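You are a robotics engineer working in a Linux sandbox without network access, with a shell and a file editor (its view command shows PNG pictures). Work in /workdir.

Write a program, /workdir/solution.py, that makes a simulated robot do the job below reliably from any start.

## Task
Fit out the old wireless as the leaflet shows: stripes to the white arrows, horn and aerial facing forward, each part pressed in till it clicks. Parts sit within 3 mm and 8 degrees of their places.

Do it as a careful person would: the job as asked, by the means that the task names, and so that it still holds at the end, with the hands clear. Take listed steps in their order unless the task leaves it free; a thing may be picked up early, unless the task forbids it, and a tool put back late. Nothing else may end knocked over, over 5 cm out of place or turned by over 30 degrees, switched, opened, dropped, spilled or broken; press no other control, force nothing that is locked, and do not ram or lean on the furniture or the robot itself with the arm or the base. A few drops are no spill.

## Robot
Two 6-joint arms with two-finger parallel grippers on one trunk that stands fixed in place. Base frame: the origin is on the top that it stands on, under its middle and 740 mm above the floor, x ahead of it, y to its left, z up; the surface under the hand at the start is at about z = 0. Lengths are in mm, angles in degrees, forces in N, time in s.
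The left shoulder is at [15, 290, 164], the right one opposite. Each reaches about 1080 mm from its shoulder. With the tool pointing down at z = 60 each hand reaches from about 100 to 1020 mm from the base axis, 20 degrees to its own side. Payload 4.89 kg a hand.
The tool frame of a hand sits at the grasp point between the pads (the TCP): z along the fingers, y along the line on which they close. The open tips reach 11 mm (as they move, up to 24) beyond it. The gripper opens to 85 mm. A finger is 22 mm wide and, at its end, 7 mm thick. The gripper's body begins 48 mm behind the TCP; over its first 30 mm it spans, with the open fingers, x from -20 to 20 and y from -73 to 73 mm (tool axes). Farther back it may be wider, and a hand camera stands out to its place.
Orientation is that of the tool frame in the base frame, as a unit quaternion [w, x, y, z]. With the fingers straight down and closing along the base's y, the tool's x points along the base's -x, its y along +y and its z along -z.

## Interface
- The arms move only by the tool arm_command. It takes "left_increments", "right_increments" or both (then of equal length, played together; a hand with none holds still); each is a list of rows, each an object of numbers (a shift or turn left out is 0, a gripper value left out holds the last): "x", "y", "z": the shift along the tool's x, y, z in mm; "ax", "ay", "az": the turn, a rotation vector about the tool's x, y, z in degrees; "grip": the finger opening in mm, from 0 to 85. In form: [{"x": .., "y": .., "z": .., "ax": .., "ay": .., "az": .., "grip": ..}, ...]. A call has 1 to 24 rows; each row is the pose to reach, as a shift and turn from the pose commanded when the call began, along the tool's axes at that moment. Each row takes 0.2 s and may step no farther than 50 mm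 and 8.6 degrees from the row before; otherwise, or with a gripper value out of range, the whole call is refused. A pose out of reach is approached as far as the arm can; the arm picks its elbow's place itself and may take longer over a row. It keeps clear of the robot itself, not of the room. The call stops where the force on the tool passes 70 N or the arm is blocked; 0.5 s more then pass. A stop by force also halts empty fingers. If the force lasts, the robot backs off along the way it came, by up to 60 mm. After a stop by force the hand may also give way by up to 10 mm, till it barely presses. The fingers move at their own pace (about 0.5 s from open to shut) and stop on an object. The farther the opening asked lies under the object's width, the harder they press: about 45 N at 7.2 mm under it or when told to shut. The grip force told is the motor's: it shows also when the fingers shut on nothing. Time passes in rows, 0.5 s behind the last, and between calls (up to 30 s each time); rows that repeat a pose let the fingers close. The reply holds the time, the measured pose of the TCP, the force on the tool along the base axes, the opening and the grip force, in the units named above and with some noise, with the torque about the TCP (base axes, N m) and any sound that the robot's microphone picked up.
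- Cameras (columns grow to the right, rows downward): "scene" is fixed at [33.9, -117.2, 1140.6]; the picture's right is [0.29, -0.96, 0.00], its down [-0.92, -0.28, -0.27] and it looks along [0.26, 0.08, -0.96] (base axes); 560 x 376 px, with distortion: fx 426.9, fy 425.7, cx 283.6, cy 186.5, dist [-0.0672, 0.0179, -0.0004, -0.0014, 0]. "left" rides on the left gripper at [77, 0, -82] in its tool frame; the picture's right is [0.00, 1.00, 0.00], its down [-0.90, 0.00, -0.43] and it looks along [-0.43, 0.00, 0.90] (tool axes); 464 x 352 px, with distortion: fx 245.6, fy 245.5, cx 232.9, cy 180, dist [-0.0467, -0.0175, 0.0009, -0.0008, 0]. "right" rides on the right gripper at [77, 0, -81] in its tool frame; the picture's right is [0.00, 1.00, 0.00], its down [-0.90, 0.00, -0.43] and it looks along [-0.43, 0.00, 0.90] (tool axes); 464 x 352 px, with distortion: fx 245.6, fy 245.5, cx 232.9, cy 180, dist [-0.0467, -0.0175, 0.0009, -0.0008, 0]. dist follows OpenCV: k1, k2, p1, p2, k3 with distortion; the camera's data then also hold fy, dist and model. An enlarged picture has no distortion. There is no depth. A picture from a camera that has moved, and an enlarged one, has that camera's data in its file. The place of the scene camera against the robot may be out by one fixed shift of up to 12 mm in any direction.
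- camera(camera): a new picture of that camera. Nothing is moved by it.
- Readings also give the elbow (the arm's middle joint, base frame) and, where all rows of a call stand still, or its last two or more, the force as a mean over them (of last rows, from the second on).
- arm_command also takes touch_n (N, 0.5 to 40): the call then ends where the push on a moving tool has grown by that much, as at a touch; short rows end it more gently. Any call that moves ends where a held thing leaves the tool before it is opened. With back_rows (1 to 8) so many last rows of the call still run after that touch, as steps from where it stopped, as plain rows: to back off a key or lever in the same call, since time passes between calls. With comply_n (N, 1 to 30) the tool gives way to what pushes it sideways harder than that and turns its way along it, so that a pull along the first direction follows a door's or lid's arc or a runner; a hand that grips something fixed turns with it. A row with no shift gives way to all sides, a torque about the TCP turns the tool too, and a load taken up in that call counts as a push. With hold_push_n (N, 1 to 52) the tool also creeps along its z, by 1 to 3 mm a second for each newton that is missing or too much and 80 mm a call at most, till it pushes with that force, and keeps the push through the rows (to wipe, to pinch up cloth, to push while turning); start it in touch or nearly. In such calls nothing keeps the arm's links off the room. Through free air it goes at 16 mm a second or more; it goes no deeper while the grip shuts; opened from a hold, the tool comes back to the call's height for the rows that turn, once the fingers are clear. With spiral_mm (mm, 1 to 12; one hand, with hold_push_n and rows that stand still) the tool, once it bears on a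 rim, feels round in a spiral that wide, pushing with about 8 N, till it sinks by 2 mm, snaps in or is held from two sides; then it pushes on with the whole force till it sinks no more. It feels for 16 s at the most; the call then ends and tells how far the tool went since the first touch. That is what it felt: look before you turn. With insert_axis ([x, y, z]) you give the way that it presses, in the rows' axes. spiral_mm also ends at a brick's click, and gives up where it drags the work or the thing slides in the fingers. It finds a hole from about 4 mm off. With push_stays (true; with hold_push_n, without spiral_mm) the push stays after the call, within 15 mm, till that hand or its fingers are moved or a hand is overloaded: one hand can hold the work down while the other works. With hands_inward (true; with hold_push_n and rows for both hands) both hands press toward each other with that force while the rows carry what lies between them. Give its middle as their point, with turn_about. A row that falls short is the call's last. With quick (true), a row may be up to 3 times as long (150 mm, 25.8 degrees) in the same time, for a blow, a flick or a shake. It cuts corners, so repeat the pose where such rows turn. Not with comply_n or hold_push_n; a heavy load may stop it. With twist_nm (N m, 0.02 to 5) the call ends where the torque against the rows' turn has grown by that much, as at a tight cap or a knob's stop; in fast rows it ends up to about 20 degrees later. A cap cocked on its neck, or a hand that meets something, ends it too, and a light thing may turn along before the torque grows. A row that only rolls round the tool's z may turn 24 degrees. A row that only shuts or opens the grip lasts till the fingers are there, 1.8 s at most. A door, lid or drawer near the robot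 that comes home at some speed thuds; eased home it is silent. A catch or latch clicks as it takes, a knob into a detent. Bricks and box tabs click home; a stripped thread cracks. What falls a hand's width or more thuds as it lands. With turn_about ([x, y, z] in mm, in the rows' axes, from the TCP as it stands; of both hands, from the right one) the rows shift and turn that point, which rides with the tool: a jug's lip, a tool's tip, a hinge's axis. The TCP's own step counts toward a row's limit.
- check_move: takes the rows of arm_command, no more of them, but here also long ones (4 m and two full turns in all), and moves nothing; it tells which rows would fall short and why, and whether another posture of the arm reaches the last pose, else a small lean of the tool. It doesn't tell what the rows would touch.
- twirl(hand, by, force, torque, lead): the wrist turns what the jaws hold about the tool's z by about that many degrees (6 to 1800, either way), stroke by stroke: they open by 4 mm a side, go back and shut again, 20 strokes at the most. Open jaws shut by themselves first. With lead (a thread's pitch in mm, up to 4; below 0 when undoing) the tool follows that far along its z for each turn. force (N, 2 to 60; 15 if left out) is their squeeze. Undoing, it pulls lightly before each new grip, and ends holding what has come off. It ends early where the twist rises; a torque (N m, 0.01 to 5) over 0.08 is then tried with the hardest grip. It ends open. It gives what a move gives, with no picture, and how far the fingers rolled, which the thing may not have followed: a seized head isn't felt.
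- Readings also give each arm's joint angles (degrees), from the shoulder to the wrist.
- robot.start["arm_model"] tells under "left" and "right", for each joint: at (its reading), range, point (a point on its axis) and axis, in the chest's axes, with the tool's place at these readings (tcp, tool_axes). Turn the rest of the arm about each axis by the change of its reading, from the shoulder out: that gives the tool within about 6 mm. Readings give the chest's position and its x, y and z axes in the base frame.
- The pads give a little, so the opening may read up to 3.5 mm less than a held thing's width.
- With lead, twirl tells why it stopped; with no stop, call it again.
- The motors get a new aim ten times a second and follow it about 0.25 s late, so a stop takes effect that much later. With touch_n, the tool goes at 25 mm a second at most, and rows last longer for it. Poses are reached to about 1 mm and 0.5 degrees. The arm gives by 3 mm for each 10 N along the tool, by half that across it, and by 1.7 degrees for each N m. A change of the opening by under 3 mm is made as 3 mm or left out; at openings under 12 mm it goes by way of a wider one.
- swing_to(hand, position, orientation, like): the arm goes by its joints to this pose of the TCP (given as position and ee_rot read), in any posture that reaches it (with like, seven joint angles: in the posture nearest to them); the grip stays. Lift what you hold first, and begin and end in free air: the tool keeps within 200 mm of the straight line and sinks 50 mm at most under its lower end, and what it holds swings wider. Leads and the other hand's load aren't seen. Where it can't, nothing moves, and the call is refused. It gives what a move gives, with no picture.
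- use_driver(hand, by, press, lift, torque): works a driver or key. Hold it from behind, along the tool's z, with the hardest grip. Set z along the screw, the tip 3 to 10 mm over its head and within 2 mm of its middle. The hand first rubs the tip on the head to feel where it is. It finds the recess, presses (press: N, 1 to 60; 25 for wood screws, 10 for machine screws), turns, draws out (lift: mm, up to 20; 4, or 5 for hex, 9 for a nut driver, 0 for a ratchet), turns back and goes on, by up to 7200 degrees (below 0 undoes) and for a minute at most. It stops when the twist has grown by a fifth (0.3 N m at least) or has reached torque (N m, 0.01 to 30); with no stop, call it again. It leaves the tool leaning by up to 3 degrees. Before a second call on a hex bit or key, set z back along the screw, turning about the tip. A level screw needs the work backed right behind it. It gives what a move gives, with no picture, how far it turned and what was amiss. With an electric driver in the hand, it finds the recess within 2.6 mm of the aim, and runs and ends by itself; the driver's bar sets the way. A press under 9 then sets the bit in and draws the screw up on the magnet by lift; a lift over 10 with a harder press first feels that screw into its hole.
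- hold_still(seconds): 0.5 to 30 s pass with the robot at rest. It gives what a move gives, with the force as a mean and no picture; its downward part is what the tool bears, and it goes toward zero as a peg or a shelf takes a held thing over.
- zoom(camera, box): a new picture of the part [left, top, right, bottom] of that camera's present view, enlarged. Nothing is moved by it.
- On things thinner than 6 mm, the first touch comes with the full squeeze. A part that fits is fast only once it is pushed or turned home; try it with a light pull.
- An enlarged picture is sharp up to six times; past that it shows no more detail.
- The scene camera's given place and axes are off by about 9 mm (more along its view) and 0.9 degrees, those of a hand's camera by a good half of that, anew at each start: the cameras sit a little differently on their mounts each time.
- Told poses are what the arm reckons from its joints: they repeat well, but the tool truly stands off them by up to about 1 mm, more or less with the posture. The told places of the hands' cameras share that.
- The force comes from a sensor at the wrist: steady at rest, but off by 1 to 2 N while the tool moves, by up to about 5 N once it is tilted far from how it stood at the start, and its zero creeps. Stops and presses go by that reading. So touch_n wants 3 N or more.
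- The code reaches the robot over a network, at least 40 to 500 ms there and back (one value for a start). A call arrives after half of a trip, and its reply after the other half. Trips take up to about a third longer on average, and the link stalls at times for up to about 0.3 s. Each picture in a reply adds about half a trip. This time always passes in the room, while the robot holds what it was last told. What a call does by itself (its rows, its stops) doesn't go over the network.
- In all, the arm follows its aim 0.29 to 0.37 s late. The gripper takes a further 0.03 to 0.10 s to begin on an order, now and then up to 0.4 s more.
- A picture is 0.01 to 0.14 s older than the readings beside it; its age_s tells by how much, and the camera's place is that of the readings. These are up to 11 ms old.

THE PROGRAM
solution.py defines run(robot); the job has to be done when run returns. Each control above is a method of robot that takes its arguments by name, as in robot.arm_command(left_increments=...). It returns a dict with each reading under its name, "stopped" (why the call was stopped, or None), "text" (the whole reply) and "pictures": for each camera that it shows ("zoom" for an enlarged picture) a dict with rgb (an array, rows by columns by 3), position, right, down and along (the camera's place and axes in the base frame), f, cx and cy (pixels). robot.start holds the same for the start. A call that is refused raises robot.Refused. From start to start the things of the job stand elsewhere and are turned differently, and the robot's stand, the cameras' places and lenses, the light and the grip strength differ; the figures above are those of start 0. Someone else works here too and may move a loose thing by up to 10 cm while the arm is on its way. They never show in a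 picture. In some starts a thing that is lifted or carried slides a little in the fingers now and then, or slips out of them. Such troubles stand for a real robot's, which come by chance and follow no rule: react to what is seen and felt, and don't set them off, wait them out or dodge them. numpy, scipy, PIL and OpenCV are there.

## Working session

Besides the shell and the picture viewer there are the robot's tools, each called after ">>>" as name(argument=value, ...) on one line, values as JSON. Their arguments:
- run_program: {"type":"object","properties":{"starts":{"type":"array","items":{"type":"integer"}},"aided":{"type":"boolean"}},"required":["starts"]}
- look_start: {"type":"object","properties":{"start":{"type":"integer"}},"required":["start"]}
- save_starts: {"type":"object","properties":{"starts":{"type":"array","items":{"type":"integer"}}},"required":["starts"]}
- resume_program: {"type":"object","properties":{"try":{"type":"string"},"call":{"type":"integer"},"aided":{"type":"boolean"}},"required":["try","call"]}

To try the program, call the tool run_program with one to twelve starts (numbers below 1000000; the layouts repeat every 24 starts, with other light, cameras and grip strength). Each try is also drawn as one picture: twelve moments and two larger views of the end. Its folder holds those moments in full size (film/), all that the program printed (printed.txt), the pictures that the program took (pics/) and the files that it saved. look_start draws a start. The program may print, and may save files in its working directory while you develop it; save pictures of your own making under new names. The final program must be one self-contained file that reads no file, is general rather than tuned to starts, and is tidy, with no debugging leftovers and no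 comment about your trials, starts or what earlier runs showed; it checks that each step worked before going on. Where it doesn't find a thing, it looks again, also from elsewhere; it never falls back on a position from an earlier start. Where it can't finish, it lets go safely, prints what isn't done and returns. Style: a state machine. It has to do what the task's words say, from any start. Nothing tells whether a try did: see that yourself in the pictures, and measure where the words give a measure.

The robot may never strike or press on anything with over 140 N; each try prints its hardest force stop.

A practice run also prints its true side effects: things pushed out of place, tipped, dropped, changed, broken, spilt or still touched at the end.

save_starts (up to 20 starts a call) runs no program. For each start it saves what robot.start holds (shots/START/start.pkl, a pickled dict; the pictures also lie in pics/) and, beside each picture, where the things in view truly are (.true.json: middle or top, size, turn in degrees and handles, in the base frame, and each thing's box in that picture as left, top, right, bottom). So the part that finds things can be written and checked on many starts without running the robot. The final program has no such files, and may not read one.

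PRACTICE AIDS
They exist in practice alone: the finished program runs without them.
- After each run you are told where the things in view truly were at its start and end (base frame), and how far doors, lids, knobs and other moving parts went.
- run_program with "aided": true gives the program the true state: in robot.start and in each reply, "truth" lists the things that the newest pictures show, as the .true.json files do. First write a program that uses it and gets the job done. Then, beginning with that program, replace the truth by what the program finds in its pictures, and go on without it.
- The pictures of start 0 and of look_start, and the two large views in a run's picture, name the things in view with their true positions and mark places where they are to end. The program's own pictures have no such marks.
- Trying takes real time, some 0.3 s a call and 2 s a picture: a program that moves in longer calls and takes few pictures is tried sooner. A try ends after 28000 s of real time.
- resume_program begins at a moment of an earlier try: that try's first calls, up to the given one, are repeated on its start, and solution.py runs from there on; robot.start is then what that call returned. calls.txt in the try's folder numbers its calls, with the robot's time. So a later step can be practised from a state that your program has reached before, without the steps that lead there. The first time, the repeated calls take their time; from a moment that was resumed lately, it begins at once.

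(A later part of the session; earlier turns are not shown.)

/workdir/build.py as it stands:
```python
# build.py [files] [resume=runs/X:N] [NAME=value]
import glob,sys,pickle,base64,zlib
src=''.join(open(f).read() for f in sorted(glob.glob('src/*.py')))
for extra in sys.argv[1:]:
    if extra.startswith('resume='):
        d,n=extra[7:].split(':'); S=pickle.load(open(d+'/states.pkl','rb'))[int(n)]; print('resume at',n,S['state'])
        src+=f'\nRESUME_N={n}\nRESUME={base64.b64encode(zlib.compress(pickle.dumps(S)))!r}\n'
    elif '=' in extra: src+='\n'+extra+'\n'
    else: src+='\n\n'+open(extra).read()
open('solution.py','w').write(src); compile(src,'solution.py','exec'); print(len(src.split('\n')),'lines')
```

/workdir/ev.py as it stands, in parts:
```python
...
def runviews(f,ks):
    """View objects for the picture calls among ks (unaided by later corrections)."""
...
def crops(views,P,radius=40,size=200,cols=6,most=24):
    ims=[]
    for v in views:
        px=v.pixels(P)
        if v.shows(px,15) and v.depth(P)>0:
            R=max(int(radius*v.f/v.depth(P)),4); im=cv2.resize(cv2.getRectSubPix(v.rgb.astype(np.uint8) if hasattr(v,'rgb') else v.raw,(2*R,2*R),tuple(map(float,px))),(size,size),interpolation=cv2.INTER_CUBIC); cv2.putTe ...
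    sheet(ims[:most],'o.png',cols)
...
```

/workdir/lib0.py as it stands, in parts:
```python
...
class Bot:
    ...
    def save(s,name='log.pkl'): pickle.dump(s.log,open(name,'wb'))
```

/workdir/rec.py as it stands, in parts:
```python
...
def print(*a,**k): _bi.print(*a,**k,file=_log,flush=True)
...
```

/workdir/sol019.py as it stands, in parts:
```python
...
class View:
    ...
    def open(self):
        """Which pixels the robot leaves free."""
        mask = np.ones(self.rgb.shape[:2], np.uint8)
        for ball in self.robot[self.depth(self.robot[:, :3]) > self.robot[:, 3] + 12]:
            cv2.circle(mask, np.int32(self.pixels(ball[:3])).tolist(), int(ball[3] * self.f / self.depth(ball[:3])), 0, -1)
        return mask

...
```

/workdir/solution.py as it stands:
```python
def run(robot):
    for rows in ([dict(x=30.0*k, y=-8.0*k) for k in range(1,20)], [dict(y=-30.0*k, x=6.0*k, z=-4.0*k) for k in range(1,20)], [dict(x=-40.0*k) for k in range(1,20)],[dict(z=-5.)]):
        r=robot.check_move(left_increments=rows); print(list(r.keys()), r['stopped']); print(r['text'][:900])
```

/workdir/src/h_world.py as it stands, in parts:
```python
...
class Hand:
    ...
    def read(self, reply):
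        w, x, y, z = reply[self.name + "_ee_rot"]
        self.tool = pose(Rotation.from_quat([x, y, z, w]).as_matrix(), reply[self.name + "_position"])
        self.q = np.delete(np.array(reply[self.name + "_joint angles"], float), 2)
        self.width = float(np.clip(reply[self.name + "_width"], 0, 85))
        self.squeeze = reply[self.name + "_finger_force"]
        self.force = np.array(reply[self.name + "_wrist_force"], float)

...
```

```bash
cd /workdir && export OMP_NUM_THREADS=1 OPENBLAS_NUM_THREADS=1 && cat t41.py | head -50; timeout 560 python -u t41.py 2 2>&1 | tail -8 | cut -c1-200
```

```text
from t27 import *
import t27
g=Rig.travel.__globals__; old=Rig.travel; oroute=World.route
def parts_of(W,hand,q):
    upper,fore,wrist=hand.arm.link_balls(q); ends=place_balls(hand.arm.tools(q),hand.end_balls()); others=hand.other.balls(); own=np.concatenate([upper,np.broadcast_to(hand.arm.column,(len(upper),4,4))],1)
    A=np.concatenate([upper,fore,wrist,ends],1)
    return {k:v.round().tolist() for k,v in dict(ends=W.room(ends),links=W.room(np.concatenate([fore,wrist],1))-6,sh=5*W.room(upper[:, :4] + (0, 0, 0, SHOULDER_BULGE)),floor=(wrist[...,2]-wrist[...,3]).min(1)-LINK_FLOOR,mast=ball_gap(A,MAST[None])-6,other=ball_gap(A,others[None])-6,own=ball_gap(np.concatenate([wrist[:,2:],ends],1),own)-6,fore=ball_gap(ends,fore)+4).items()}
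def route(s,hand,goal):
    r=oroute(s,hand,goal)
    if r is None:
        q=np.array([hand.q,goal]); sys.stdout.write(f"NO {hand.name} {q.round().tolist()} other {hand.other.q.round()} {hand.arm.tools(q)[:,:3,3].round().tolist()} {parts_of(s,hand,q)}\n"); route.n+=1
        if route.n==6:
            for up in (20,50,80,110,150,190):
                qq,ok=hand.arm.joints(shift(z=up)@hand.tool); sys.stdout.write(f"{up} {ok} {qq.round()} {parts_of(s,hand,qq)}\n")
            sys.stdout.write(str(parts_of(s,hand,np.linspace(qq[0],goal,9)))); os._exit(0)
    return r
route.n=0; World.route=route
sys.stdout.write(smoke(int(sys.argv[1])))
== 2 sim 704 calls 252 cpu 52              
horn@580/44 hand_over 
aerial@654/50 !The wireless is fitted out.
```

```bash
cd /workdir && rm -rf src_bak5 && cp -r src src_bak5 && python build.py rec.py && python -c "import ast;ast.parse(open('solution.py').read())"; df -h /workdir | tail -1
```

```text
2684 lines
/dev/vda        252G  7.6G   74G  10% /
```

>>> run_program(starts=[20,21,22,23,36,38,25,29])

```text
start 20: the program ran to its end; ended at 2719 s after 1492 calls; force stops 0; side effects: none; picture: runs/021_start20/film.png
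truly, at the start (base frame, mm): wireless set middle [291.0, -34.0, 47.0], turned 176.0 degrees; radio valve middle [416.0, 191.0, 27.0], turned -141.0 degrees; radio valve middle [230.0, 338.0, 27.0], turned -98.0 degrees; radio valve middle [299.0, 355.0, 27.0], turned -177.0 degrees; output valve middle [323.0, 199.0, 27.0], turned 42.0 degrees; plug-in coil middle [351.0, -173.0, 8.0], turned -57.0 degrees; plug-in coil middle [330.0, -425.0, 55.0], turned -90.0 degrees; plug-in coil middle [330.0, -275.0, 58.0], turned -90.0 degrees; small knob middle [452.0, -204.0, 11.0], turned -169.0 degrees; large tuning knob middle [247.0, -444.0, 23.0], turned 57.0 degrees; small knob middle [210.0, -345.0, 23.0], turned 179.0 degrees; loudspeaker horn middle [145.0, 236.0, 41.0], turned 136.0 degrees; frame aerial middle [430.0, -350.0, 110.0], turned -70.0 degrees; leaflet middle [594.0, -358.0, 133.0], turned -89.0 degrees; blue t-shirt middle [602.0, -5.0, 32.0], its own corners (two of the hem, then the upper outer ends) [[681.0, 0.0, 1.0], [609.0, -9.0, 1.0], [553.0, 94.0, 1.0], [657.0, -81.0, 1.0]], the middle of its top edge [518.0, 18.0, 5.0], 20% lying open
truly, at the end (base frame, mm): wireless set middle [291.0, -34.0, 47.0], turned 176.0 degrees; radio valve middle [313.0, -94.0, 109.0], turned 176.0 degrees; radio valve middle [365.0, -98.0, 109.0], turned 175.0 degrees; radio valve middle [261.0, -91.0, 109.0], turned 176.0 degrees; output valve middle [209.0, -87.0, 109.0], turned 176.0 degrees; plug-in coil middle [381.0, -41.0, 97.0], turned 175.0 degrees; plug-in coil middle [291.0, -34.0, 101.0], turned -3.0 degrees; plug-in coil middle [201.0, -28.0, 105.0], turned 178.0 degrees; small knob middle [395.0, 17.0, 83.0], turned 176.0 degrees; large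 tuning knob middle [295.0, 24.0, 83.0], turned 177.0 degrees; small knob middle [195.0, 31.0, 83.0], turned 176.0 degrees; loudspeaker horn middle [424.0, -114.0, 159.0], turned 176.0 degrees; frame aerial middle [235.0, -169.0, 10.0], turned 93.0 degrees
MB 424 cpu 446 sim 2718.6 calls 1492 setbacks [0, 0, 0, 0, 0, 0, 0, 1, 0, 0, 0, 16] fitted 11

start 21: the program ran to its end; ended at 1496 s after 891 calls; force stops 0; side effects: none; picture: runs/021_start21/film.png
truly, at the start (base frame, mm): wireless set middle [287.0, -8.0, 47.0], turned 9.0 degrees; radio valve middle [524.0, 246.0, 16.0], turned 100.0 degrees; radio valve middle [400.0, 435.0, 27.0], turned 108.0 degrees; radio valve middle [201.0, 354.0, 27.0], turned -30.0 degrees; output valve middle [358.0, 242.0, 27.0], turned -120.0 degrees; plug-in coil middle [240.0, -229.0, 20.0], turned 107.0 degrees; plug-in coil middle [317.0, -386.0, 55.0], turned -89.0 degrees; plug-in coil middle [315.0, -236.0, 58.0], turned -89.0 degrees; small knob middle [367.0, -228.0, 23.0], turned 93.0 degrees; large tuning knob middle [182.0, -411.0, 23.0], turned -34.0 degrees; small knob middle [205.0, -289.0, 23.0], turned -115.0 degrees; loudspeaker horn middle [174.0, 259.0, 39.0], turned -135.0 degrees; frame aerial middle [416.0, -310.0, 110.0], turned -69.0 degrees; leaflet middle [596.0, -309.0, 133.0], turned -88.0 degrees; coil board middle [316.0, -311.0, 18.0], turned -89.0 degrees; blue t-shirt middle [602.0, 46.0, 32.0], its own corners (two of the hem, then the upper outer ends) [[681.0, 50.0, 1.0], [609.0, 42.0, 1.0], [553.0, 144.0, 1.0], [657.0, -31.0, 1.0]], the middle of its top edge [518.0, 68.0, 5.0], 20% lying open
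truly, at the end (base frame, mm): wireless set middle [287.0, -8.0, 47.0], turned 9.0 degrees; radio valve middle [201.0, 38.0, 109.0], turned 9.0 degrees; radio valve middle [303.0, 53.0, 109.0], turned 8.0 degrees; radio valve middle [252.0, 45.0, 109.0], turned 11.0 degrees; output valve middle [355.0, 62.0, 109.0], turned 7.0 degrees; plug-in coil middle [198.0, -22.0, 97.0], turned -172.0 degrees; plug-in coil middle [287.0, -8.0, 101.0], turned -171.0 degrees; plug-in coil middle [376.0, 6.0, 105.0], turned -171.0 degrees; small knob middle [197.0, -81.0, 83.0], turned 10.0 degrees; large tuning knob middle [296.0, -65.0, 83.0], turned 9.0 degrees; small knob middle [394.0, -50.0, 83.0], turned 9.0 degrees; loudspeaker horn middle [139.0, 40.0, 159.0], turned 9.0 degrees; frame aerial middle [414.0, 71.0, 168.0], turned 10.0 degrees
MB 444 cpu 208 sim 1495.6 calls 891 setbacks [0, 1, 0, 0, 0, 0, 0, 1, 0, 0, 0, 0] fitted 12

start 22: the program ran to its end; ended at 1788 s after 916 calls; force stops 0; side effects: none; picture: runs/021_start22/film.png
truly, at the start (base frame, mm): wireless set middle [249.0, 23.0, 47.0], turned -179.0 degrees; radio valve middle [285.0, 321.0, 28.0], turned 120.0 degrees; radio valve middle [595.0, 301.0, 16.0], turned 3.0 degrees; output valve middle [505.0, 379.0, 16.0], turned -29.0 degrees; plug-in coil middle [382.0, -244.0, 31.0], turned -51.0 degrees; plug-in coil middle [330.0, -325.0, 55.0], turned -90.0 degrees; plug-in coil middle [330.0, -175.0, 58.0], turned -90.0 degrees; small knob middle [276.0, -190.0, 23.0], turned 143.0 degrees; large tuning knob middle [259.0, -374.0, 20.0], turned 71.0 degrees; small knob middle [248.0, -136.0, 23.0], turned 94.0 degrees; frame aerial middle [430.0, -250.0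, 110.0], turned -70.0 degrees; blue t-shirt middle [602.0, 95.0, 32.0], its own corners (two of the hem, then the upper outer ends) [[681.0, 100.0, 1.0], [609.0, 91.0, 1.0], [553.0, 194.0, 1.0], [657.0, 19.0, 1.0]], the middle of its top edge [518.0, 118.0, 5.0], 20% lying open; leaflet middle [600.0, -265.0, 133.0], turned -90.0 degrees; coil board middle [330.0, -250.0, 18.0], turned -90.0 degrees
truly, at the end (base frame, mm): wireless set middle [249.0, 23.0, 47.0], turned -179.0 degrees; radio valve middle [223.0, -35.0, 109.0], turned -179.0 degrees; radio valve middle [327.0, -34.0, 109.0], turned -179.0 degrees; radio valve middle [275.0, -35.0, 109.0], turned -180.0 degrees; output valve middle [171.0, -36.0, 109.0], turned -180.0 degrees; plug-in coil middle [338.0, 24.0, 97.0], turned 180.0 degrees; plug-in coil middle [249.0, 23.0, 101.0], turned 1.0 degrees; plug-in coil middle [159.0, 22.0, 105.0], turned -178.0 degrees; small knob middle [148.0, 80.0, 83.0], turned -179.0 degrees; large tuning knob middle [248.0, 81.0, 83.0], turned -179.0 degrees; small knob middle [348.0, 82.0, 83.0], turned -179.0 degrees; loudspeaker horn middle [388.0, -45.0, 159.0], turned -177.0 degrees; frame aerial middle [111.0, -36.0, 168.0], turned -179.0 degrees
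MB 426 cpu 192 sim 1788.3 calls 916 setbacks [0, 0, 0, 0, 2, 0, 0, 0, 0, 1, 0, 1] fitted 12

start 23: the program ran to its end; ended at 2424 s after 1314 calls; force stops 0; side effects: none; picture: runs/021_start23/film.png
truly, at the start (base frame, mm): wireless set middle [257.0, 10.0, 47.0], turned -3.0 degrees; radio valve middle [430.0, 240.0, 63.0], turned -65.0 degrees; radio valve middle [355.0, 320.0, 63.0], turned -110.0 degrees; radio valve middle [208.0, 317.0, 27.0], turned 15.0 degrees; output valve middle [299.0, 360.0, 27.0], turned 77.0 degrees; plug-in coil middle [201.0, -426.0, 20.0], turned 3.0 degrees; plug-in coil middle [329.0, -432.0, 55.0], turned -89.0 degrees; plug-in coil middle [325.0, -282.0, 58.0], turned -89.0 degrees; small knob middle [396.0, -251.0, 23.0], turned 87.0 degrees; large tuning knob middle [280.0, -481.0, 20.0], turned -18.0 degrees; small knob middle [220.0, -348.0, 23.0], turned 10.0 degrees; loudspeaker horn middle [140.0, 225.0, 41.0], turned 42.0 degrees; frame aerial middle [427.0, -355.0, 110.0], turned -69.0 degrees; leaflet middle [597.0, -369.0, 133.0], turned -88.0 degrees; blue t-shirt middle [602.0, -5.0, 32.0], its own corners (two of the hem, then the upper outer ends) [[681.0, 0.0, 1.0], [609.0, -9.0, 1.0], [553.0, 94.0, 1.0], [657.0, -81.0, 1.0]], the middle of its top edge [518.0, 18.0, 5.0], 20% lying open; coil board middle [327.0, -357.0, 18.0], turned -89.0 degrees
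truly, at the end (base frame, mm): wireless set middle [257.0, 10.0, 47.0], turned -3.0 degrees; radio valve middle [287.0, 67.0, 109.0], turned -4.0 degrees; radio valve middle [235.0, 70.0, 109.0], turned -4.0 degrees; radio valve middle [183.0, 73.0, 109.0], turned -2.0 degrees; output valve middle [339.0, 63.0, 109.0], turned -3.0 degrees; plug-in coil middle [168.0, 15.0, 97.0], turned -2.0 degrees; plug-in coil middle [257.0, 10.0, 101.0], turned 176.0 degrees; plug-in coil middle [347.0, 5.0, 105.0], turned -5.0 degrees; small knob middle [354.0, -54.0, 83.0], turned -3.0 degrees; large tuning knob middle [254.0, -48.0, 83.0], turned -4.0 degrees; small knob middle [154.0, -42.0, 83.0], turned -3.0 degrees; loudspeaker horn middle [-33.0, -249.0, 20.0], turned -104.0 degrees; frame aerial middle [427.0, -355.0, 110.0], turned -69.0 degrees
MB 441 cpu 4606 sim 2424.1 calls 1314 setbacks [1, 1, 1, 0, 4, 0, 0, 0, 0, 0, 15, 0] fitted 10

start 36: the program ran to its end; ended at 1476 s after 916 calls; force stops 0; side effects: none; picture: runs/021_start36/film.png
truly, at the start (base frame, mm): wireless set middle [320.0, 82.0, 47.0], turned 176.0 degrees; radio valve middle [298.0, 338.0, 28.0], turned -154.0 degrees; radio valve middle [200.0, 422.0, 27.0], turned -67.0 degrees; radio valve middle [402.0, 447.0, 63.0], turned -69.0 degrees; output valve middle [266.0, 431.0, 27.0], turned 121.0 degrees; plug-in coil middle [323.0, -108.0, 8.0], turned -96.0 degrees; plug-in coil middle [326.0, -326.0, 55.0], turned -90.0 degrees; plug-in coil middle [327.0, -176.0, 58.0], turned -90.0 degrees; small knob middle [287.0, -196.0, 23.0], turned -175.0 degrees; large tuning knob middle [245.0, -376.0, 19.0], turned 44.0 degrees; small knob middle [236.0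, -106.0, 11.0], turned 177.0 degrees; loudspeaker horn middle [346.0, 352.0, 49.0], turned -48.0 degrees; frame aerial middle [426.0, -252.0, 110.0], turned -70.0 degrees; leaflet middle [599.0, -259.0, 133.0], turned -92.0 degrees; blue t-shirt middle [602.0, 95.0, 32.0], its own corners (two of the hem, then the upper outer ends) [[681.0, 100.0, 1.0], [609.0, 91.0, 1.0], [553.0, 194.0, 1.0], [657.0, 19.0, 1.0]], the middle of its top edge [518.0, 118.0, 5.0], 20% lying open; coil board middle [326.0, -251.0, 18.0], turned -90.0 degrees
truly, at the end (base frame, mm): wireless set middle [320.0, 82.0, 47.0], turned 176.0 degrees; radio valve middle [342.0, 22.0, 109.0], turned 176.0 degrees; radio valve middle [290.0, 26.0, 109.0], turned 177.0 degrees; radio valve middle [394.0, 19.0, 109.0], turned 176.0 degrees; output valve middle [238.0, 29.0, 109.0], turned 176.0 degrees; plug-in coil middle [410.0, 76.0, 97.0], turned -4.0 degrees; plug-in coil middle [320.0, 82.0, 101.0], turned -4.0 degrees; plug-in coil middle [230.0, 88.0, 105.0], turned -3.0 degrees; small knob middle [224.0, 147.0, 83.0], turned 178.0 degrees; large tuning knob middle [324.0, 140.0, 83.0], turned 176.0 degrees; small knob middle [424.0, 133.0, 83.0], turned 178.0 degrees; loudspeaker horn middle [453.0, 3.0, 159.0], turned 176.0 degrees; frame aerial middle [178.0, 33.0, 168.0], turned 176.0 degrees
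MB 389 cpu 205 sim 1476.3 calls 916 setbacks [2, 0, 0, 0, 1, 0, 0, 0, 0, 0, 0, 0] fitted 12

start 38: the program ran to its end; ended at 1376 s after 786 calls; force stops 0; side effects: none; picture: runs/021_start38/film.png
truly, at the start (base frame, mm): wireless set middle [265.0, 33.0, 47.0], turned -17.0 degrees; radio valve middle [553.0, 277.0, 16.0], turned 136.0 degrees; radio valve middle [416.0, 283.0, 28.0], turned -80.0 degrees; radio valve middle [433.0, 419.0, 63.0], turned -80.0 degrees; plug-in coil middle [330.0, -250.0, 51.0], turned -90.0 degrees; plug-in coil middle [330.0, -325.0, 55.0], turned -90.0 degrees; plug-in coil middle [330.0, -175.0, 58.0], turned -90.0 degrees; small knob middle [283.0, -165.0, 23.0], turned 66.0 degrees; small knob middle [427.0, -164.0, 23.0], turned 90.0 degrees; frame aerial middle [430.0, -250.0, 110.0], turned -70.0 degrees; leaflet middle [596.0, -254.0, 133.0], turned -87.0 degrees; blue t-shirt middle [602.0, 95.0, 32.0], its own corners (two of the hem, then the upper outer ends) [[681.0, 100.0, 1.0], [609.0, 91.0, 1.0], [553.0, 194.0, 1.0], [657.0, 19.0, 1.0]], the middle of its top edge [518.0, 118.0, 5.0], 20% lying open; coil board middle [330.0, -250.0, 18.0], turned -90.0 degrees
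truly, at the end (base frame, mm): wireless set middle [265.0, 33.0, 47.0], turned -17.0 degrees; radio valve middle [307.0, 81.0, 109.0], turned -17.0 degrees; radio valve middle [207.0, 111.0, 109.0], turned -18.0 degrees; radio valve middle [257.0, 96.0, 109.0], turned -17.0 degrees; output valve middle [356.0, 66.0, 109.0], turned -16.0 degrees; plug-in coil middle [179.0, 59.0, 97.0], turned 162.0 degrees; plug-in coil middle [265.0, 33.0, 101.0], turned -19.0 degrees; plug-in coil middle [351.0, 7.0, 105.0], turned -18.0 degrees; small knob middle [344.0, -52.0, 83.0], turned -17.0 degrees; large tuning knob middle [248.0, -23.0, 83.0], turned -18.0 degrees; small knob middle [152.0, 7.0, 83.0], turned -17.0 degrees; loudspeaker horn middle [153.0, 140.0, 159.0], turned -16.0 degrees; frame aerial middle [414.0, 48.0, 168.0], turned -17.0 degrees
MB 423 cpu 169 sim 1376.1 calls 786 setbacks [1, 0, 0, 0, 0, 0, 0, 0, 0, 0, 0, 0] fitted 12

start 25: the program ran to its end; ended at 1486 s after 903 calls; force stops 0; side effects: none; picture: runs/021_start25/film.png
truly, at the start (base frame, mm): wireless set middle [330.0, -40.0, 47.0], turned -92.0 degrees; radio valve middle [430.0, 240.0, 63.0], turned -65.0 degrees; radio valve middle [299.0, 380.0, 27.0], turned 27.0 degrees; radio valve middle [300.0, 236.0, 27.0], turned -16.0 degrees; output valve middle [243.0, 326.0, 27.0], turned 158.0 degrees; plug-in coil middle [251.0, -370.0, 20.0], turned -25.0 degrees; plug-in coil middle [317.0, -431.0, 55.0], turned -93.0 degrees; plug-in coil middle [324.0, -281.0, 58.0], turned -93.0 degrees; small knob middle [234.0, -277.0, 23.0], turned -123.0 degrees; large tuning knob middle [181.0, -354.0, 23.0], turned 96.0 degrees; small knob middle [409.0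, -274.0, 23.0], turned 162.0 degrees; loudspeaker horn middle [180.0, 235.0, 50.0], turned -153.0 degrees; frame aerial middle [420.0, -360.0, 110.0], turned -73.0 degrees; leaflet middle [596.0, -367.0, 133.0], turned -91.0 degrees; blue t-shirt middle [602.0, -4.0, 32.0], its own corners (two of the hem, then the upper outer ends) [[681.0, 0.0, 1.0], [609.0, -8.0, 1.0], [553.0, 94.0, 1.0], [657.0, -81.0, 1.0]], the middle of its top edge [518.0, 18.0, 5.0], 20% lying open; coil board middle [320.0, -356.0, 18.0], turned -93.0 degrees
truly, at the end (base frame, mm): wireless set middle [330.0, -40.0, 47.0], turned -93.0 degrees; radio valve middle [387.0, -68.0, 109.0], turned -92.0 degrees; radio valve middle [391.0, 35.0, 109.0], turned -93.0 degrees; radio valve middle [389.0, -17.0, 109.0], turned -94.0 degrees; output valve middle [384.0, -121.0, 109.0], turned -93.0 degrees; plug-in coil middle [334.0, 50.0, 97.0], turned 88.0 degrees; plug-in coil middle [330.0, -40.0, 101.0], turned -93.0 degrees; plug-in coil middle [326.0, -130.0, 105.0], turned 88.0 degrees; small knob middle [267.0, -137.0, 83.0], turned -92.0 degrees; large tuning knob middle [272.0, -37.0, 83.0], turned -92.0 degrees; small knob middle [276.0, 62.0, 83.0], turned -93.0 degrees; loudspeaker horn middle [406.0, 95.0, 159.0], turned -93.0 degrees; frame aerial middle [382.0, -181.0, 168.0], turned -91.0 degrees
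MB 424 cpu 201 sim 1486.3 calls 903 setbacks [0, 1, 0, 0, 0, 0, 0, 0, 0, 0, 0, 0] fitted 12

start 29: the program ran to its end; ended at 1238 s after 774 calls; force stops 0; side effects: none; picture: runs/021_start29/film.png
truly, at the start (base frame, mm): wireless set middle [293.0, -42.0, 47.0], turned 90.0 degrees; radio valve middle [319.0, 270.0, 60.0], turned 8.0 degrees; radio valve middle [355.0, 363.0, 27.0], turned 128.0 degrees; radio valve middle [254.0, 339.0, 27.0], turned 152.0 degrees; output valve middle [325.0, 199.0, 27.0], turned -149.0 degrees; plug-in coil middle [279.0, -270.0, 20.0], turned 77.0 degrees; plug-in coil middle [325.0, -427.0, 55.0], turned -93.0 degrees; plug-in coil middle [332.0, -277.0, 58.0], turned -93.0 degrees; small knob middle [430.0, -253.0, 23.0], turned -109.0 degrees; large tuning knob middle [275.0, -432.0, 23.0], turned 8.0 degrees; small knob middle [265.0, -364.0, 23.0], turned -83.0 degrees; loudspeaker horn middle [182.0, 234.0, 46.0], turned -177.0 degrees; frame aerial middle [428.0, -357.0, 110.0], turned -73.0 degrees; leaflet middle [600.0, -365.0, 133.0], turned -90.0 degrees; coil board middle [328.0, -352.0, 18.0], turned -93.0 degrees; blue t-shirt middle [602.0, -4.0, 32.0], its own corners (two of the hem, then the upper outer ends) [[681.0, 0.0, 1.0], [609.0, -8.0, 1.0], [553.0, 94.0, 1.0], [657.0, -81.0, 1.0]], the middle of its top edge [518.0, 18.0, 5.0], 20% lying open
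truly, at the end (base frame, mm): wireless set middle [292.0, -42.0, 47.0], turned 90.0 degrees; radio valve middle [235.0, -16.0, 109.0], turned 89.0 degrees; radio valve middle [234.0, -68.0, 109.0], turned 87.0 degrees; radio valve middle [234.0, -120.0, 109.0], turned 90.0 degrees; output valve middle [235.0, 36.0, 109.0], turned 89.0 degrees; plug-in coil middle [292.0, -132.0, 97.0], turned -91.0 degrees; plug-in coil middle [292.0, -42.0, 101.0], turned -88.0 degrees; plug-in coil middle [293.0, 48.0, 105.0], turned 90.0 degrees; small knob middle [350.0, -142.0, 83.0], turned 91.0 degrees; large tuning knob middle [350.0, -42.0, 83.0], turned 89.0 degrees; small knob middle [351.0, 58.0, 83.0], turned 90.0 degrees; loudspeaker horn middle [222.0, -180.0, 159.0], turned 90.0 degrees; frame aerial middle [235.0, 96.0, 168.0], turned 90.0 degrees
MB 394 cpu 168 sim 1238.4 calls 774 setbacks [0, 0, 0, 0, 0, 0, 0, 0, 0, 0, 0, 0] fitted 12
```

```bash
cd /workdir; awk '/EXAMINE aerial/{f=1} f' runs/021_start20/log.txt | cut -c1-190 | head -120
```

```text
[708 1334s] EXAMINE aerial
   [714] study aerial q0.46 at [ 430. -351.  110.] 
[714 1343s] PICK right site 0 depth 10 cost 0.7 lean 0 open 23 w 39.7
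   [723] last look d[-0.2  0.5 -1. ] r[ 0.1  0.1 -0.1] 
   [728] track 1v q0.45  d[0.2 0.5 0.1] r[ 0.2  0.2 -0.3] 
[728 1384s] CARRY right site 0 depth 10 cost 0.5 lean 0 open 15 w 8.0
     [730] stop:  the held thing left the tool [[1.4, 0.8, -0.6]]
     [730] heard: thud
aerial: it has slipped in the fingers
[730 1389s] RECOVER 
[731 1390s] SEEK aerial
   [740] find aerial None
   [757] study aerial q0.06 at [ 504. -482.  133.] 
   [757] find aerial None
   [855] study aerial q0.23 at [560. 392.  32.] 
   [863] study aerial q0.05 at [589. 619. 121.] 
   [871] study aerial q0.10 at [397.   2. 192.] 
   [877] study aerial q0.02 at [412. 286. 135.] 
   [877] find aerial None
aerial: it is not to be seen
[877 1639s] RECOVER 
[878 1641s] SEEK aerial
   [895] study aerial q0.17 at [ 361. -125.  121.] 
   [901] study aerial q0.09 at [ 328. -102.  161.] 
   [901] find aerial None
   [910] find aerial None
   [998] study aerial q0.09 at [443. 137.  98.] 
   [1006] study aerial q0.07 at [336. -31. 132.] 
   [1016] study aerial q0.10 at [320. -26. 115.] 
   [1016] find aerial None
aerial: it is not to be seen
[1016 1852s] RECOVER 
[1017 1858s] SEEK aerial
   [1032] study aerial q0.06 at [ 358. -147.  197.] 
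   [1041] study aerial q0.06 at [ 472. -193.  138.] 
   [1052] study aerial q0.13 at [ 497. -362.   72.] 
   [1052] find aerial None
   [1071] study aerial q0.09 at [ 580. -287.   98.] 
   [1071] find aerial None
   [1163] study aerial q0.22 at [555. 322. 115.] 
   [1172] study aerial q0.15 at [507. 371.  76.] 
   [1178] study aerial q0.09 at [335. -25. 101.] 
   [1187] study aerial q0.10 at [573. 374.  45.] 
   [1187] find aerial None
aerial: it is not to be seen
[1187 2169s] RECOVER 
[1188 2172s] SEEK aerial
   [1205] study aerial q0.08 at [ 488. -145.  238.] 
   [1215] study aerial q0.08 at [391.  10. 143.] 
   [1215] find aerial None
   [1226] find aerial None
   [1325] study aerial q0.26 at [550. 373. 140.] 
   [1333] study aerial q0.07 at [556. 366.  31.] 
   [1343] study aerial q0.12 at [505. 354.  60.] 
   [1343] find aerial None
aerial: it is not to be seen
[1343 2451s] RECOVER 
[1344 2461s] SEEK aerial
   [1362] study aerial q0.06 at [ 440. -333.   42.] 
   [1373] study aerial q0.07 at [ 428. -107.  231.] 
   [1379] study aerial q0.08 at [389.  28. 165.] 
   [1379] find aerial None
   [1388] find aerial None
   [1478] study aerial q0.13 at [492. 360.  49.] 
   [1487] study aerial q0.16 at [391.  -2. 143.] 
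   [1487] find aerial None
aerial: it is not to be seen
[1487 2703s] GIVE_UP 
[1487 2703s] FINISH 
[1492 2719s] REPORT 
Not fitted: aerial
```

```bash
cd /workdir && awk '/EXAMINE horn/{f=1} f' runs/021_start23/log.txt | cut -c1-190 | head -70
```

```text
[925 1438s] EXAMINE horn
   [933] study horn q0.49 at [141. 224.  40.] 
[933 1449s] PICK left site 1 depth 10 cost 7.2 lean 26 open 31 w 31.2
   [939] last look d[ 0.1  0.4 -0.3] r[0.1 0.  0. ] 
   [944] track 1v q0.71  d[ 0.1  0.5 -0.9] r[-0.2  0.   0.5] 
[944 1468s] HAND_OVER right site 0 depth 10 cost 3.9 lean 68 open 43 w 21.5
   [952] track 2v q0.71  d[ 0.1  0.5 -0.2] r[ 0.1 -0.3 -1.2] 
   [958] track 1v q0.70  d[-0.9  0.6 -1. ] r[0.7 0.6 0.3] 
[958 1494s] CARRY right site 0 depth 8 cost 3.7 lean 68 open 37 w 33.5
   [968] set True [0.1 0.3 0.5] -0.32
   [971] set True [-0.7 -0.3 -0.1] -0.2
horn: there is no place to look from
[972 1512s] UNTANGLE 
[972 1512s] RECOVER 
[973 1543s] SCRUTINISE 
   [986] track 2v q0.73  d[ 1.9 -1.   0.3] r[-1.3  0.7  0.8] 
[986 1559s] CARRY right site 0 depth 10 cost 4.2 lean 68 open 37 w 33.5
   [994] set True [ 0.8 -0.   0.2] 0.15
   [997] set True [-0.5  0.1 -0.3] -0.07
horn: there is no place to look from
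[998 1574s] UNTANGLE 
[998 1574s] RECOVER 
[999 1605s] SCRUTINISE 
   [1008] track 2v q0.73  d[ 1.1 -0.1  0.9] r[-0.2  0.5 -0.6] 
[1008 1618s] CARRY right site 0 depth 10 cost 4.2 lean 68 open 37 w 33.5
   [1015] set True [ 0.3 -0.   0.4] -0.04
   [1018] set True [ 0.2  0.3 -0.5] 0.16
horn: there is no place to look from
[1019 1633s] UNTANGLE 
[1019 1633s] RECOVER 
[1020 1664s] SCRUTINISE 
   [1031] track 2v q0.72  d[ 0.1  0.1 -0.1] r[-0.2 -0.2  0.8] 
[1031 1679s] CARRY right site 0 depth 11 cost 4.2 lean 68 open 37 w 33.5
   [1039] set True [ 0.1 -0.4  0.5] -0.14
   [1042] set True [-0.6  0.2 -0.4] 0.01
horn: there is no place to look from
[1043 1694s] UNTANGLE 
[1043 1694s] RECOVER 
[1044 1725s] SCRUTINISE 
   [1055] track 2v q0.70  d[-1.   0.3 -0.3] r[ 0.1 -0.   0.5] 
[1055 1740s] CARRY right site 0 depth 10 cost 4.1 lean 68 open 37 w 33.5
   [1063] set True [ 0.7 -0.3  0.5] 0.13
   [1066] set True [-0.4  0.4 -0.5] -0.08
horn: there is no place to look from
[1067 1754s] UNTANGLE 
[1067 1754s] RECOVER 
[1068 1786s] SCRUTINISE 
   [1077] track 2v q0.71  d[ 0.1  0.  -0.1] r[ 0.  -0.   0.2] 
[1077 1798s] CARRY right site 0 depth 10 cost 4.1 lean 68 open 37 w 33.5
   [1086] set True [ 0.4 -0.1  0.2] 0.05
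   [1089] set True [-0.4  0.1 -0.3] -0.01
horn: there is no place to look from
[1090 1814s] UNTANGLE 
[1090 1814s] RECOVER 
[1091 1845s] SCRUTINISE 
   [1102] track 2v q0.71  d[ 0.1 -0.5  0.5] r[ 0.2 -0.   0.1] 
[1102 1860s] CARRY right site 0 depth 10 cost 4.2 lean 68 open 37 w 33.5
   [1111] set True [0.5 0.  0.4] 0.14
   [1114] set True [-0.7  0.1 -0.3] -0.18
horn: there is no place to look from
[1115 1875s] UNTANGLE 
[1115 1875s] RECOVER 
[1116 1907s] SCRUTINISE 
   [1126] track 2v q0.71  d[-0.5  0.  -0.3] r[ 0.1 -0.1  0.4] 
[1126 1920s] CARRY right site 0 depth 10 cost 4.5 lean 68 open 37 w 33.5
   [1134] set True [ 1.  -0.3  0.1] 0.21
   [1137] set True [-0.8 -0.1  0. ] -0.15
horn: there is no place to look from
[1138 1935s] UNTANGLE 
[1138 1935s] RECOVER 
```

```bash
cd /workdir && ls -l --time-style=full-iso runs/021_start*/log.txt | awk '{print $7,$9}' | cut -c1-8,19-; tail -32 runs/021_start23/log.txt | cut -c1-190; python cl.py 021_start23 1298 1314 | cut -c1-200; python cl.py 021_start20 726 731 | cut -c1-200
```

```text
05:35:34 runs/021_start20/log.txt
05:11:59 runs/021_start21/log.txt
05:18:18 runs/021_start22/log.txt
06:42:34 runs/021_start23/log.txt
05:11:52 runs/021_start25/log.txt
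05:06:28 runs/021_start29/log.txt
05:12:43 runs/021_start36/log.txt
05:10:39 runs/021_start38/log.txt
horn: there is no place to look from
[1229 2172s] UNTANGLE 
[1229 2172s] RECOVER 
[1230 2204s] SCRUTINISE 
   [1240] track 2v q0.69  d[ 0.1 -0.1  0.4] r[-0.1 -0.   0.1] 
[1240 2216s] CARRY right site 0 depth 10 cost 5.4 lean 68 open 37 w 33.2
   [1248] set True [ 0.3 -0.2  0.4] 0.06
   [1251] set True [-0.2  0.1 -0.4] -0.15
horn: there is no place to look from
[1252 2231s] UNTANGLE 
[1252 2231s] RECOVER 
[1253 2263s] SCRUTINISE 
   [1263] track 2v q0.70  d[ 0.   0.1 -0.3] r[0.1 0.2 0.1] 
[1263 2276s] CARRY right site 0 depth 10 cost 5.3 lean 69 open 37 w 33.2
   [1272] set True [ 0.2 -0.5  0.4] 0.17
   [1275] set True [-0.   0.3 -0.2] -0.1
horn: there is no place to look from
[1276 2292s] UNTANGLE 
[1276 2292s] RECOVER 
[1277 2323s] SCRUTINISE 
   [1287] track 2v q0.70  d[0.1 0.  0.3] r[ 0.1 -0.   0.3] 
[1287 2336s] CARRY right site 0 depth 10 cost 4.7 lean 69 open 37 w 33.2
   [1295] set True [ 0.2 -0.3  0.3] 0.14
   [1298] set True [-0.1  0.3 -0.3] -0.11
horn: there is no place to look from
[1299 2351s] GIVE_UP 
     [1306] stop:  touch [[-4.3, 0.0, 2.4]]
     [1308] right hand out of reach, approached as far as the arm can: row 3 (row 3: the arm would meet the other arm; short by 5.0 mm and 0.0 degrees)
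[1309 2414s] FINISH 
     [1313] heard: thud
[1314 2424s] REPORT 
Not fitted: horn, aerial
1298 camera right 
1299 camera right 
726 r 1 {'grip': 0.0} {} t1380 [430.4, -350.1, 195.0] yaw20.0 lean0.2 F [0.6, 1.0, -0.3] w 8.0 46.1  
727 r 11  {'touch_n': 40} t1384 [429.9, -349.7, 249.7] yaw20.0 lean0.2 F [0.9, 1.0, -1.6] w 8.0 46.2  
728 zoom right Traceback (most recent call last):
  File "/workdir/cl.py", line 16, in <module>
    if __name__=='__main__': lst('runs/'+sys.argv[1],int(sys.argv[2]),int(sys.argv[3]),*sys.argv[4:])
                             ~~~^^^^^^^^^^^^^^^^^^^^^^^^^^^^^^^^^^^^^^^^^^^^^^^^^^^^^^^^^^^^^^^^^^^^^
  File "/workdir/cl.py", line 13, in lst
    rows=kw[h+'_increments']; o={k_:v for k_,v in kw.items() if 'incr' not in k_ and k_!='insert_axis'}; w,x,y,z=r[h+'_ee_rot']; R=Rotation.from_quat([x,y,z,w]).as_matrix()
                                                                                                                 ~^^^^^^^^^^^^^
KeyError: 'left_ee_rot'
Traceback (most recent call last):
  File "/workdir/cl.py", line 16, in <module>
    if __name__=='__main__': lst('runs/'+sys.argv[1],int(sys.argv[2]),int(sys.argv[3]),*sys.argv[4:])
                             ~~~^^^^^^^^^^^^^^^^^^^^^^^^^^^^^^^^^^^^^^^^^^^^^^^^^^^^^^^^^^^^^^^^^^^^^
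  File "/workdir/cl.py", line 13, in lst
    rows=kw[h+'_increments']; o={k_:v for k_,v in kw.items() if 'incr' not in k_ and k_!='insert_axis'}; w,x,y,z=r[h+'_ee_rot']; R=Rotation.from_quat([x,y,z,w]).as_matrix()
                                                                                                                 ~^^^^^^^^^^^^^
KeyError: 'right_ee_rot'
```

```bash
cd /workdir && python -c "
from PIL import Image
import glob
a=Image.open(sorted(glob.glob('runs/021_start20/film/*'))[-1]);b=Image.open(sorted(glob.glob('runs/021_start23/film/*'))[-1])
s=Image.new('RGB',(a.width*2,a.height));s.paste(a,(0,0));s.paste(b,(a.width,0));s.save('o2.png')"; sed -n '1,/^def search(/p' src/e_find.py | sed -n '/^def key_leads/,/^def search(/p'; grep -n "^def \|^[A-Z_]* =" src/e_find.py
```

```text
def key_leads(part, key, views, world, low, high, count):
    """For the best patches of the key's colour in a box: the views that show each, and a few places for the part there."""
    yaws, leads, starts = np.array([turn(Z, yaw) for yaw in range(0, 360, 15)]), [], []
    turns = np.concatenate([yaws @ inv(frame(up, X + 2 * Y + 3 * Z)) for up in part.ups]) @ shift(*-np.array(key[1]))
    spots = spot_keys(views, key, low, high, [t for t in world.things if t is not part and (isinstance(t, Part) or t.name == "leaflet")])
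    spots = spots[world.room(np.c_[spots, np.full(len(spots), 2 * part.shape.reach)][:, None]) < 0]
    ranks = np.arange(len(spots), dtype=float)
    for thing in world.things:
        if thing.place is not None and thing is not part and (thing.opaque or isinstance(thing, Cloths)):
            inside = thing.shape.distance(apply(inv(thing.place), spots)) < (2 if isinstance(thing, Part) else -3)
            ranks[inside] += np.inf if thing.opaque else 40
    for spot in spots[np.argsort(ranks)[:min(3 * count, np.isfinite(ranks).sum())]]:
        near, places = showing(views, spot), shift(*spot) @ turns
        if near:
            places, scores = improve(part.shape, key, places[np.argsort(-cover(part.shape, places, near))[:20]], near, world.dice, (1.0,))
            leads.append((scores[0] + 0.3 * 0.75 ** len(leads), places, near))
    for _, places, near in sorted(leads, key=lambda lead: -lead[0])[:count]:
        places, scores = improve(part.shape, key, places, near, world.dice, (0.8, 0.5, 0.3, 0.15))
        places = [p for k, p in enumerate(places) if scores[k] > max(0.1, scores[0] - 0.15) and (gap(places[:k], p)[1] > 30).all()][:3]
        if part.kind == "knob" and places:
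            places.append(places[0] @ shift(*key[1]) @ turn(Z, 180) @ shift(*-np.array(key[1])))
        starts.append((near, places))
    return starts


def search(part, views, world, low=TABLE[0], high=TABLE[1], top=60.0, count=6):
5:TABLE = ((110, -580), (730, 600))
8:def gather(views, grid, response, mask=lambda view: view.open):
23:def spot_keys(views, key, low, high, known):
46:def cover(shape, places, views):
61:def improve(shape, key, places, views, dice, spreads):
77:def showing(views, point, count=4):
86:def match(part, place, views, blockers, reaches, **options):
93:def rematch(part, place, views, blockers, reaches, **options):
104:def agreement(shape, place, views, blockers):
121:def at_rest(part, place, world):
132:def surfaced(part, place, world):
144:def key_leads(part, key, views, world, low, high, count):
169:def search(part, views, world, low=TABLE[0], high=TABLE[1], top=60.0, count=6):
186:def search_boards(views, boards, world):
237:AROUND = np.arange(0, 360, 2)
240:def base_bands(view, place, blockers):
252:def find_stripe(shape, place, views, blockers, within=180):
```

View /workdir/o2.png

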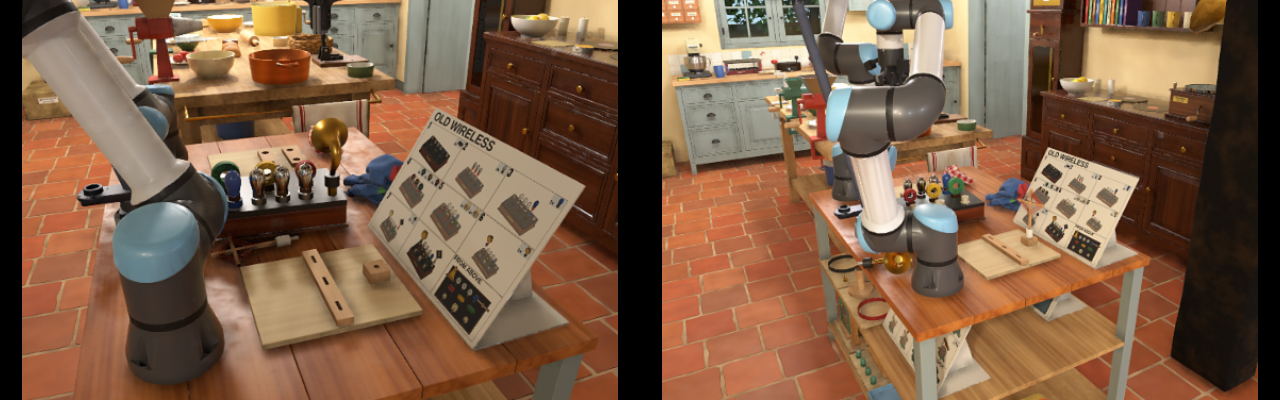

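```bash
cd /workdir && export OMP_NUM_THREADS=1 OPENBLAS_NUM_THREADS=1 && python - <<'E'
s=open('cl.py').read()
print(s[:900])
E
sed -i "s/^\( *\)rows=kw\[h+'_increments'\]; o=/\1if h+'_ee_rot' not in r: continue\n\1rows=kw[h+'_increments']; o=/" cl.py; python cl.py 021_start23 1298 1314 | cut -c1-200; python cl.py 021_start20 726 740 | cut -c1-200; sed -n 1,92p src/e_find.py
```

```text
# list calls a..b of a run: python cl.py 014_start4 536 546
from dev import *
import ev
def lst(f,a,b,kind=None):
    C=ev.getcalls(f); B=ev.base(f)
    for k in range(a,b+1):
        n,kw,r=C[k-B]
        if n in('zoom','camera'):
            T=[t for t in r.get('truth',[]) if kind and kind in t['name'] and 'centre' in t]
            print(k,n,kw['camera'],[(np.round(t['centre']).tolist(),round(t['yaw']),t['tilt']) for t in T] if kind else ''); continue
        hs=[h for h in('left','right') if h+'_increments' in kw]
        for h in hs:
            rows=kw[h+'_increments']; o={k_:v for k_,v in kw.items() if 'incr' not in k_ and k_!='insert_axis'}; w,x,y,z=r[h+'_ee_rot']; R=Rotation.from_quat([x,y,z,w]).as_matrix()
            print(k,h[0],len(rows),rows[0] if 'grip' in rows[0] else '',o,f"t{r['time_s']:.0f}",r[h+'_position'],f"yaw{heading(R[:,1]):.1f} lean{angle(-R[:,2],Z):.1f}",'F',r[
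1298 camera right 
1299 camera right 
1301 l 11  {} t2385 [306.8, 368.4, 653.6] yaw-129.9 lean0.2 F [-0.2, 0.8, -0.3] w 27.2 0.0  
1303 l 14  {} t2396 [213.3, 622.5, 653.5] yaw-65.4 lean0.3 F [0.1, 0.6, -0.2] w 27.2 0.0  
1305 l 11  {} t2402 [308.4, 367.7, 652.8] yaw-129.9 lean0.4 F [-0.1, 1.2, -0.1] w 27.2 0.0  
1306 r 24  {'touch_n': 4} t2411 [116.2, 81.8, 130.6] yaw55.1 lean68.7 F [-4.3, 0.0, 2.4] w 33.2 53.5 stopped in row 5 (right hand): the force on the tool changed by as much as was asked; the  
1307 r 1 {'grip': 45.2} {} t2412 [116.2, 81.8, 130.2] yaw55.2 lean68.9 F [-3.8, 0.2, 1.1] w 45.2 0.5  
1308 r 11  {'touch_n': 20} t2413 [107.8, 87.5, 134.1] yaw55.1 lean68.9 F [-4.4, -0.4, 0.1] w 45.2 0.5  
1309 hold_still t2414 
1311 l 12  {} t2417 [300.8, 498.1, 653.1] yaw-99.9 lean0.3 F [-0.5, 0.7, 0.0] w 27.2 0.1  
1313 r 23  {} t2423 [56.6, -155.0, 487.3] yaw30.2 lean0.2 F [0.5, 0.3, -0.1] w 45.2 0.0  ['heard: thud']
1314 hold_still t2424 
726 r 1 {'grip': 0.0} {} t1380 [430.4, -350.1, 195.0] yaw20.0 lean0.2 F [0.6, 1.0, -0.3] w 8.0 46.1  
727 r 11  {'touch_n': 40} t1384 [429.9, -349.7, 249.7] yaw20.0 lean0.2 F [0.9, 1.0, -1.6] w 8.0 46.2  
728 zoom right 
730 r 24  {} t1389 [329.3, -196.0, 365.9] yaw125.6 lean7.7 F [1.4, 0.8, -0.6] w 0.0 36.7 stopped in row 18 (right hand): the held thing left the tool; the commanded pose is now th ['heard: thud']
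731 hold_still t1390 
733 r 6  {} t1393 [294.5, -144.9, 271.1] yaw129.8 lean0.3 F [0.7, 0.3, -1.0] w 0.0 37.0  
734 zoom right 
736 r 9  {} t1396 [406.6, -208.9, 272.4] yaw170.0 lean0.2 F [1.1, 0.9, -1.1] w 0.0 37.0  
737 zoom right 
739 r 16  {} t1401 [316.4, -103.8, 271.3] yaw-90.0 lean0.3 F [1.1, 0.7, -1.2] w 0.0 36.6  
740 zoom right 


# ---------------------------------------------------------------- finding things

TABLE = ((110, -580), (730, 600))


def gather(views, grid, response, mask=lambda view: view.open):
    """The mean of a response computed from each view, over the views that see each grid point, and their number."""
    points = grid.reshape(-1, 3)
    total, count = np.zeros((2, len(points)), np.float32)
    for view in views:
        values, weights = response(view), mask(view)
        for first in range(0, len(points), 100000):
            pixels = view.pixels(points[first:first + 100000])
            seen = np.flatnonzero(view.shows(pixels))
            cells = view.at(pixels[seen])
            total[first + seen] += values[cells] * weights[cells]
            count[first + seen] += weights[cells]
    return (total / (count + 0.5)).reshape(grid.shape[:-1]), count.reshape(grid.shape[:-1])


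def spot_keys(views, key, low, high, known):
    """Points within a box where the views agree on a patch of the key's colour and size, best first.

    A very small patch is a line on a pale ground. What shows where known things are counts for little."""
    colour, _, radius = key
    step = 3.0 if radius < 8 else 5.0
    grid = np.stack([level_grid(low, high, z, step) for z in np.arange(low[2], high[2], 1.5 * step)]).astype(np.float32)

    def response(view):
        size, odds = radius * view.f / (view.eye[2] - 40), view.chance(colour)
        if radius > 18:
            odds = cv2.morphologyEx(odds, cv2.MORPH_CLOSE, np.ones((int(1.3 * size) | 1,) * 2))
        patch, around = cv2.GaussianBlur(odds, (0, 0), 0.6 * size), (int(6 * size) | 1,) * 2
        if radius < 8:
            pale = cv2.GaussianBlur(view.chance("cream", "board", "wood") + odds, (0, 0), size)
            return 1.5 * (patch - 2 * cv2.blur(odds, around)) * np.clip(2.5 * pale - 1.2, 0, 1)
        return patch - 0.8 * cv2.blur(odds, around)

    score = gather(views, grid, response, lambda view: 0.2 * view.open + 0.8 * view.beside(known))[0]
    peaks = (score == ndimage.maximum_filter(score, (9, *[int(2.2 * max(radius, 8) / step) | 1] * 2))) & (score > 0.03)
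    return grid[peaks][np.argsort(-score[peaks])].astype(float)


def cover(shape, places, views):
    """For each of a stack of places, how well the views show each of the shape's colours there, from 0 to 1."""
    points, colours, firsts, sights, weights = shape.looks
    points = np.float32(points @ places[:, :3, :3].transpose(0, 2, 1) + places[:, None, :3, 3])
    found, whole = 0.0, 1e-6
    for view in views:
        pixels = view.pixels(points)
        weight = weights[(np.einsum("nji,nj->ni", places[:, :3, :3], view.eye - points[:, 0]) @ sights.T).argmax(1)]
        seen = view.shows(pixels) * view.open[view.at(pixels)]
        found += np.add.reduceat(weight * np.where(seen, np.minimum(view.share(pixels, colours) / 0.6, 1), 0.25), firsts, 1)
        whole += np.add.reduceat(weight, firsts, 1)
    say = np.sqrt(whole)
    return np.exp((say * np.log(found / whole + 0.08)).sum(1) / say.sum(1)) - 0.08 - np.maximum(-points[..., 2].min(1) - 3, 0) / 30


def improve(shape, key, places, views, dice, spreads):
    """Random search from a stack of places for the best cover; gives the better ones with their scores."""
    _, key_at, radius = key
    places = places @ shift(*key_at)
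    for spread in spreads:
        jitter = dice.normal(0, spread, (len(places), 12, 6)) * ([0.35 * radius + 2] * 3 + [0.14] * 3)
        jitter[:, 0] = 0
        tries = np.repeat(places[:, None], 12, 1)
        tries[..., :3, :3] = Rotation.from_rotvec(jitter[..., 3:].reshape(-1, 3)).as_matrix().reshape(-1, 12, 3, 3) @ tries[..., :3, :3]
        tries[..., :3, 3] += jitter[..., :3]
        scores = cover(shape, tries.reshape(-1, 4, 4) @ shift(*-np.array(key_at)), views).reshape(-1, 12)
        best = np.argsort(-scores.max(1))[:10]
        places, scores = tries[best, scores[best].argmax(1)], scores[best].max(1)
    return places @ shift(*-np.array(key_at)), scores


def showing(views, point, count=4):
    """The views that show a point best."""
    def rating(view):
        pixel = view.pixels(point)
        return np.minimum(pixel, view.size - pixel).min() * max(view.depth(point), 0) / view.f * view.open[view.at(pixel)]

    return [view for view in sorted(views, key=rating, reverse=True)[:count] if rating(view) > 3]


def match(part, place, views, blockers, reaches, **options):
    """Fits a part to the views; gives its place and how sure that is, from 0 to 1."""
    options.setdefault("sway", (12, 12, 12, 15, 15, 0.01 if part.kind == "valve" else 15))
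    place, edges = fit(part.shape, place, views, blockers, reaches, **options)
    return place, edges * np.sqrt(max(agreement(part.shape, place, views, blockers), 0))
```

```bash
cd /workdir && export OMP_NUM_THREADS=1 OPENBLAS_NUM_THREADS=1 && python - <<'E'
from ev import *
V=runviews('runs/021_start20',range(731,856)); print([v.n for v in V])
crops(V,np.array([235,-169,8.]),110,256,5,10)
E
```

```text
[734, 737, 740, 743, 746, 751, 754, 757, 760, 763, 767, 771, 775, 778, 781, 784, 788, 792, 795, 800, 803, 806, 809, 813, 816, 819, 822, 825, 828, 831, 834, 837, 841, 844, 847, 852, 855]
```

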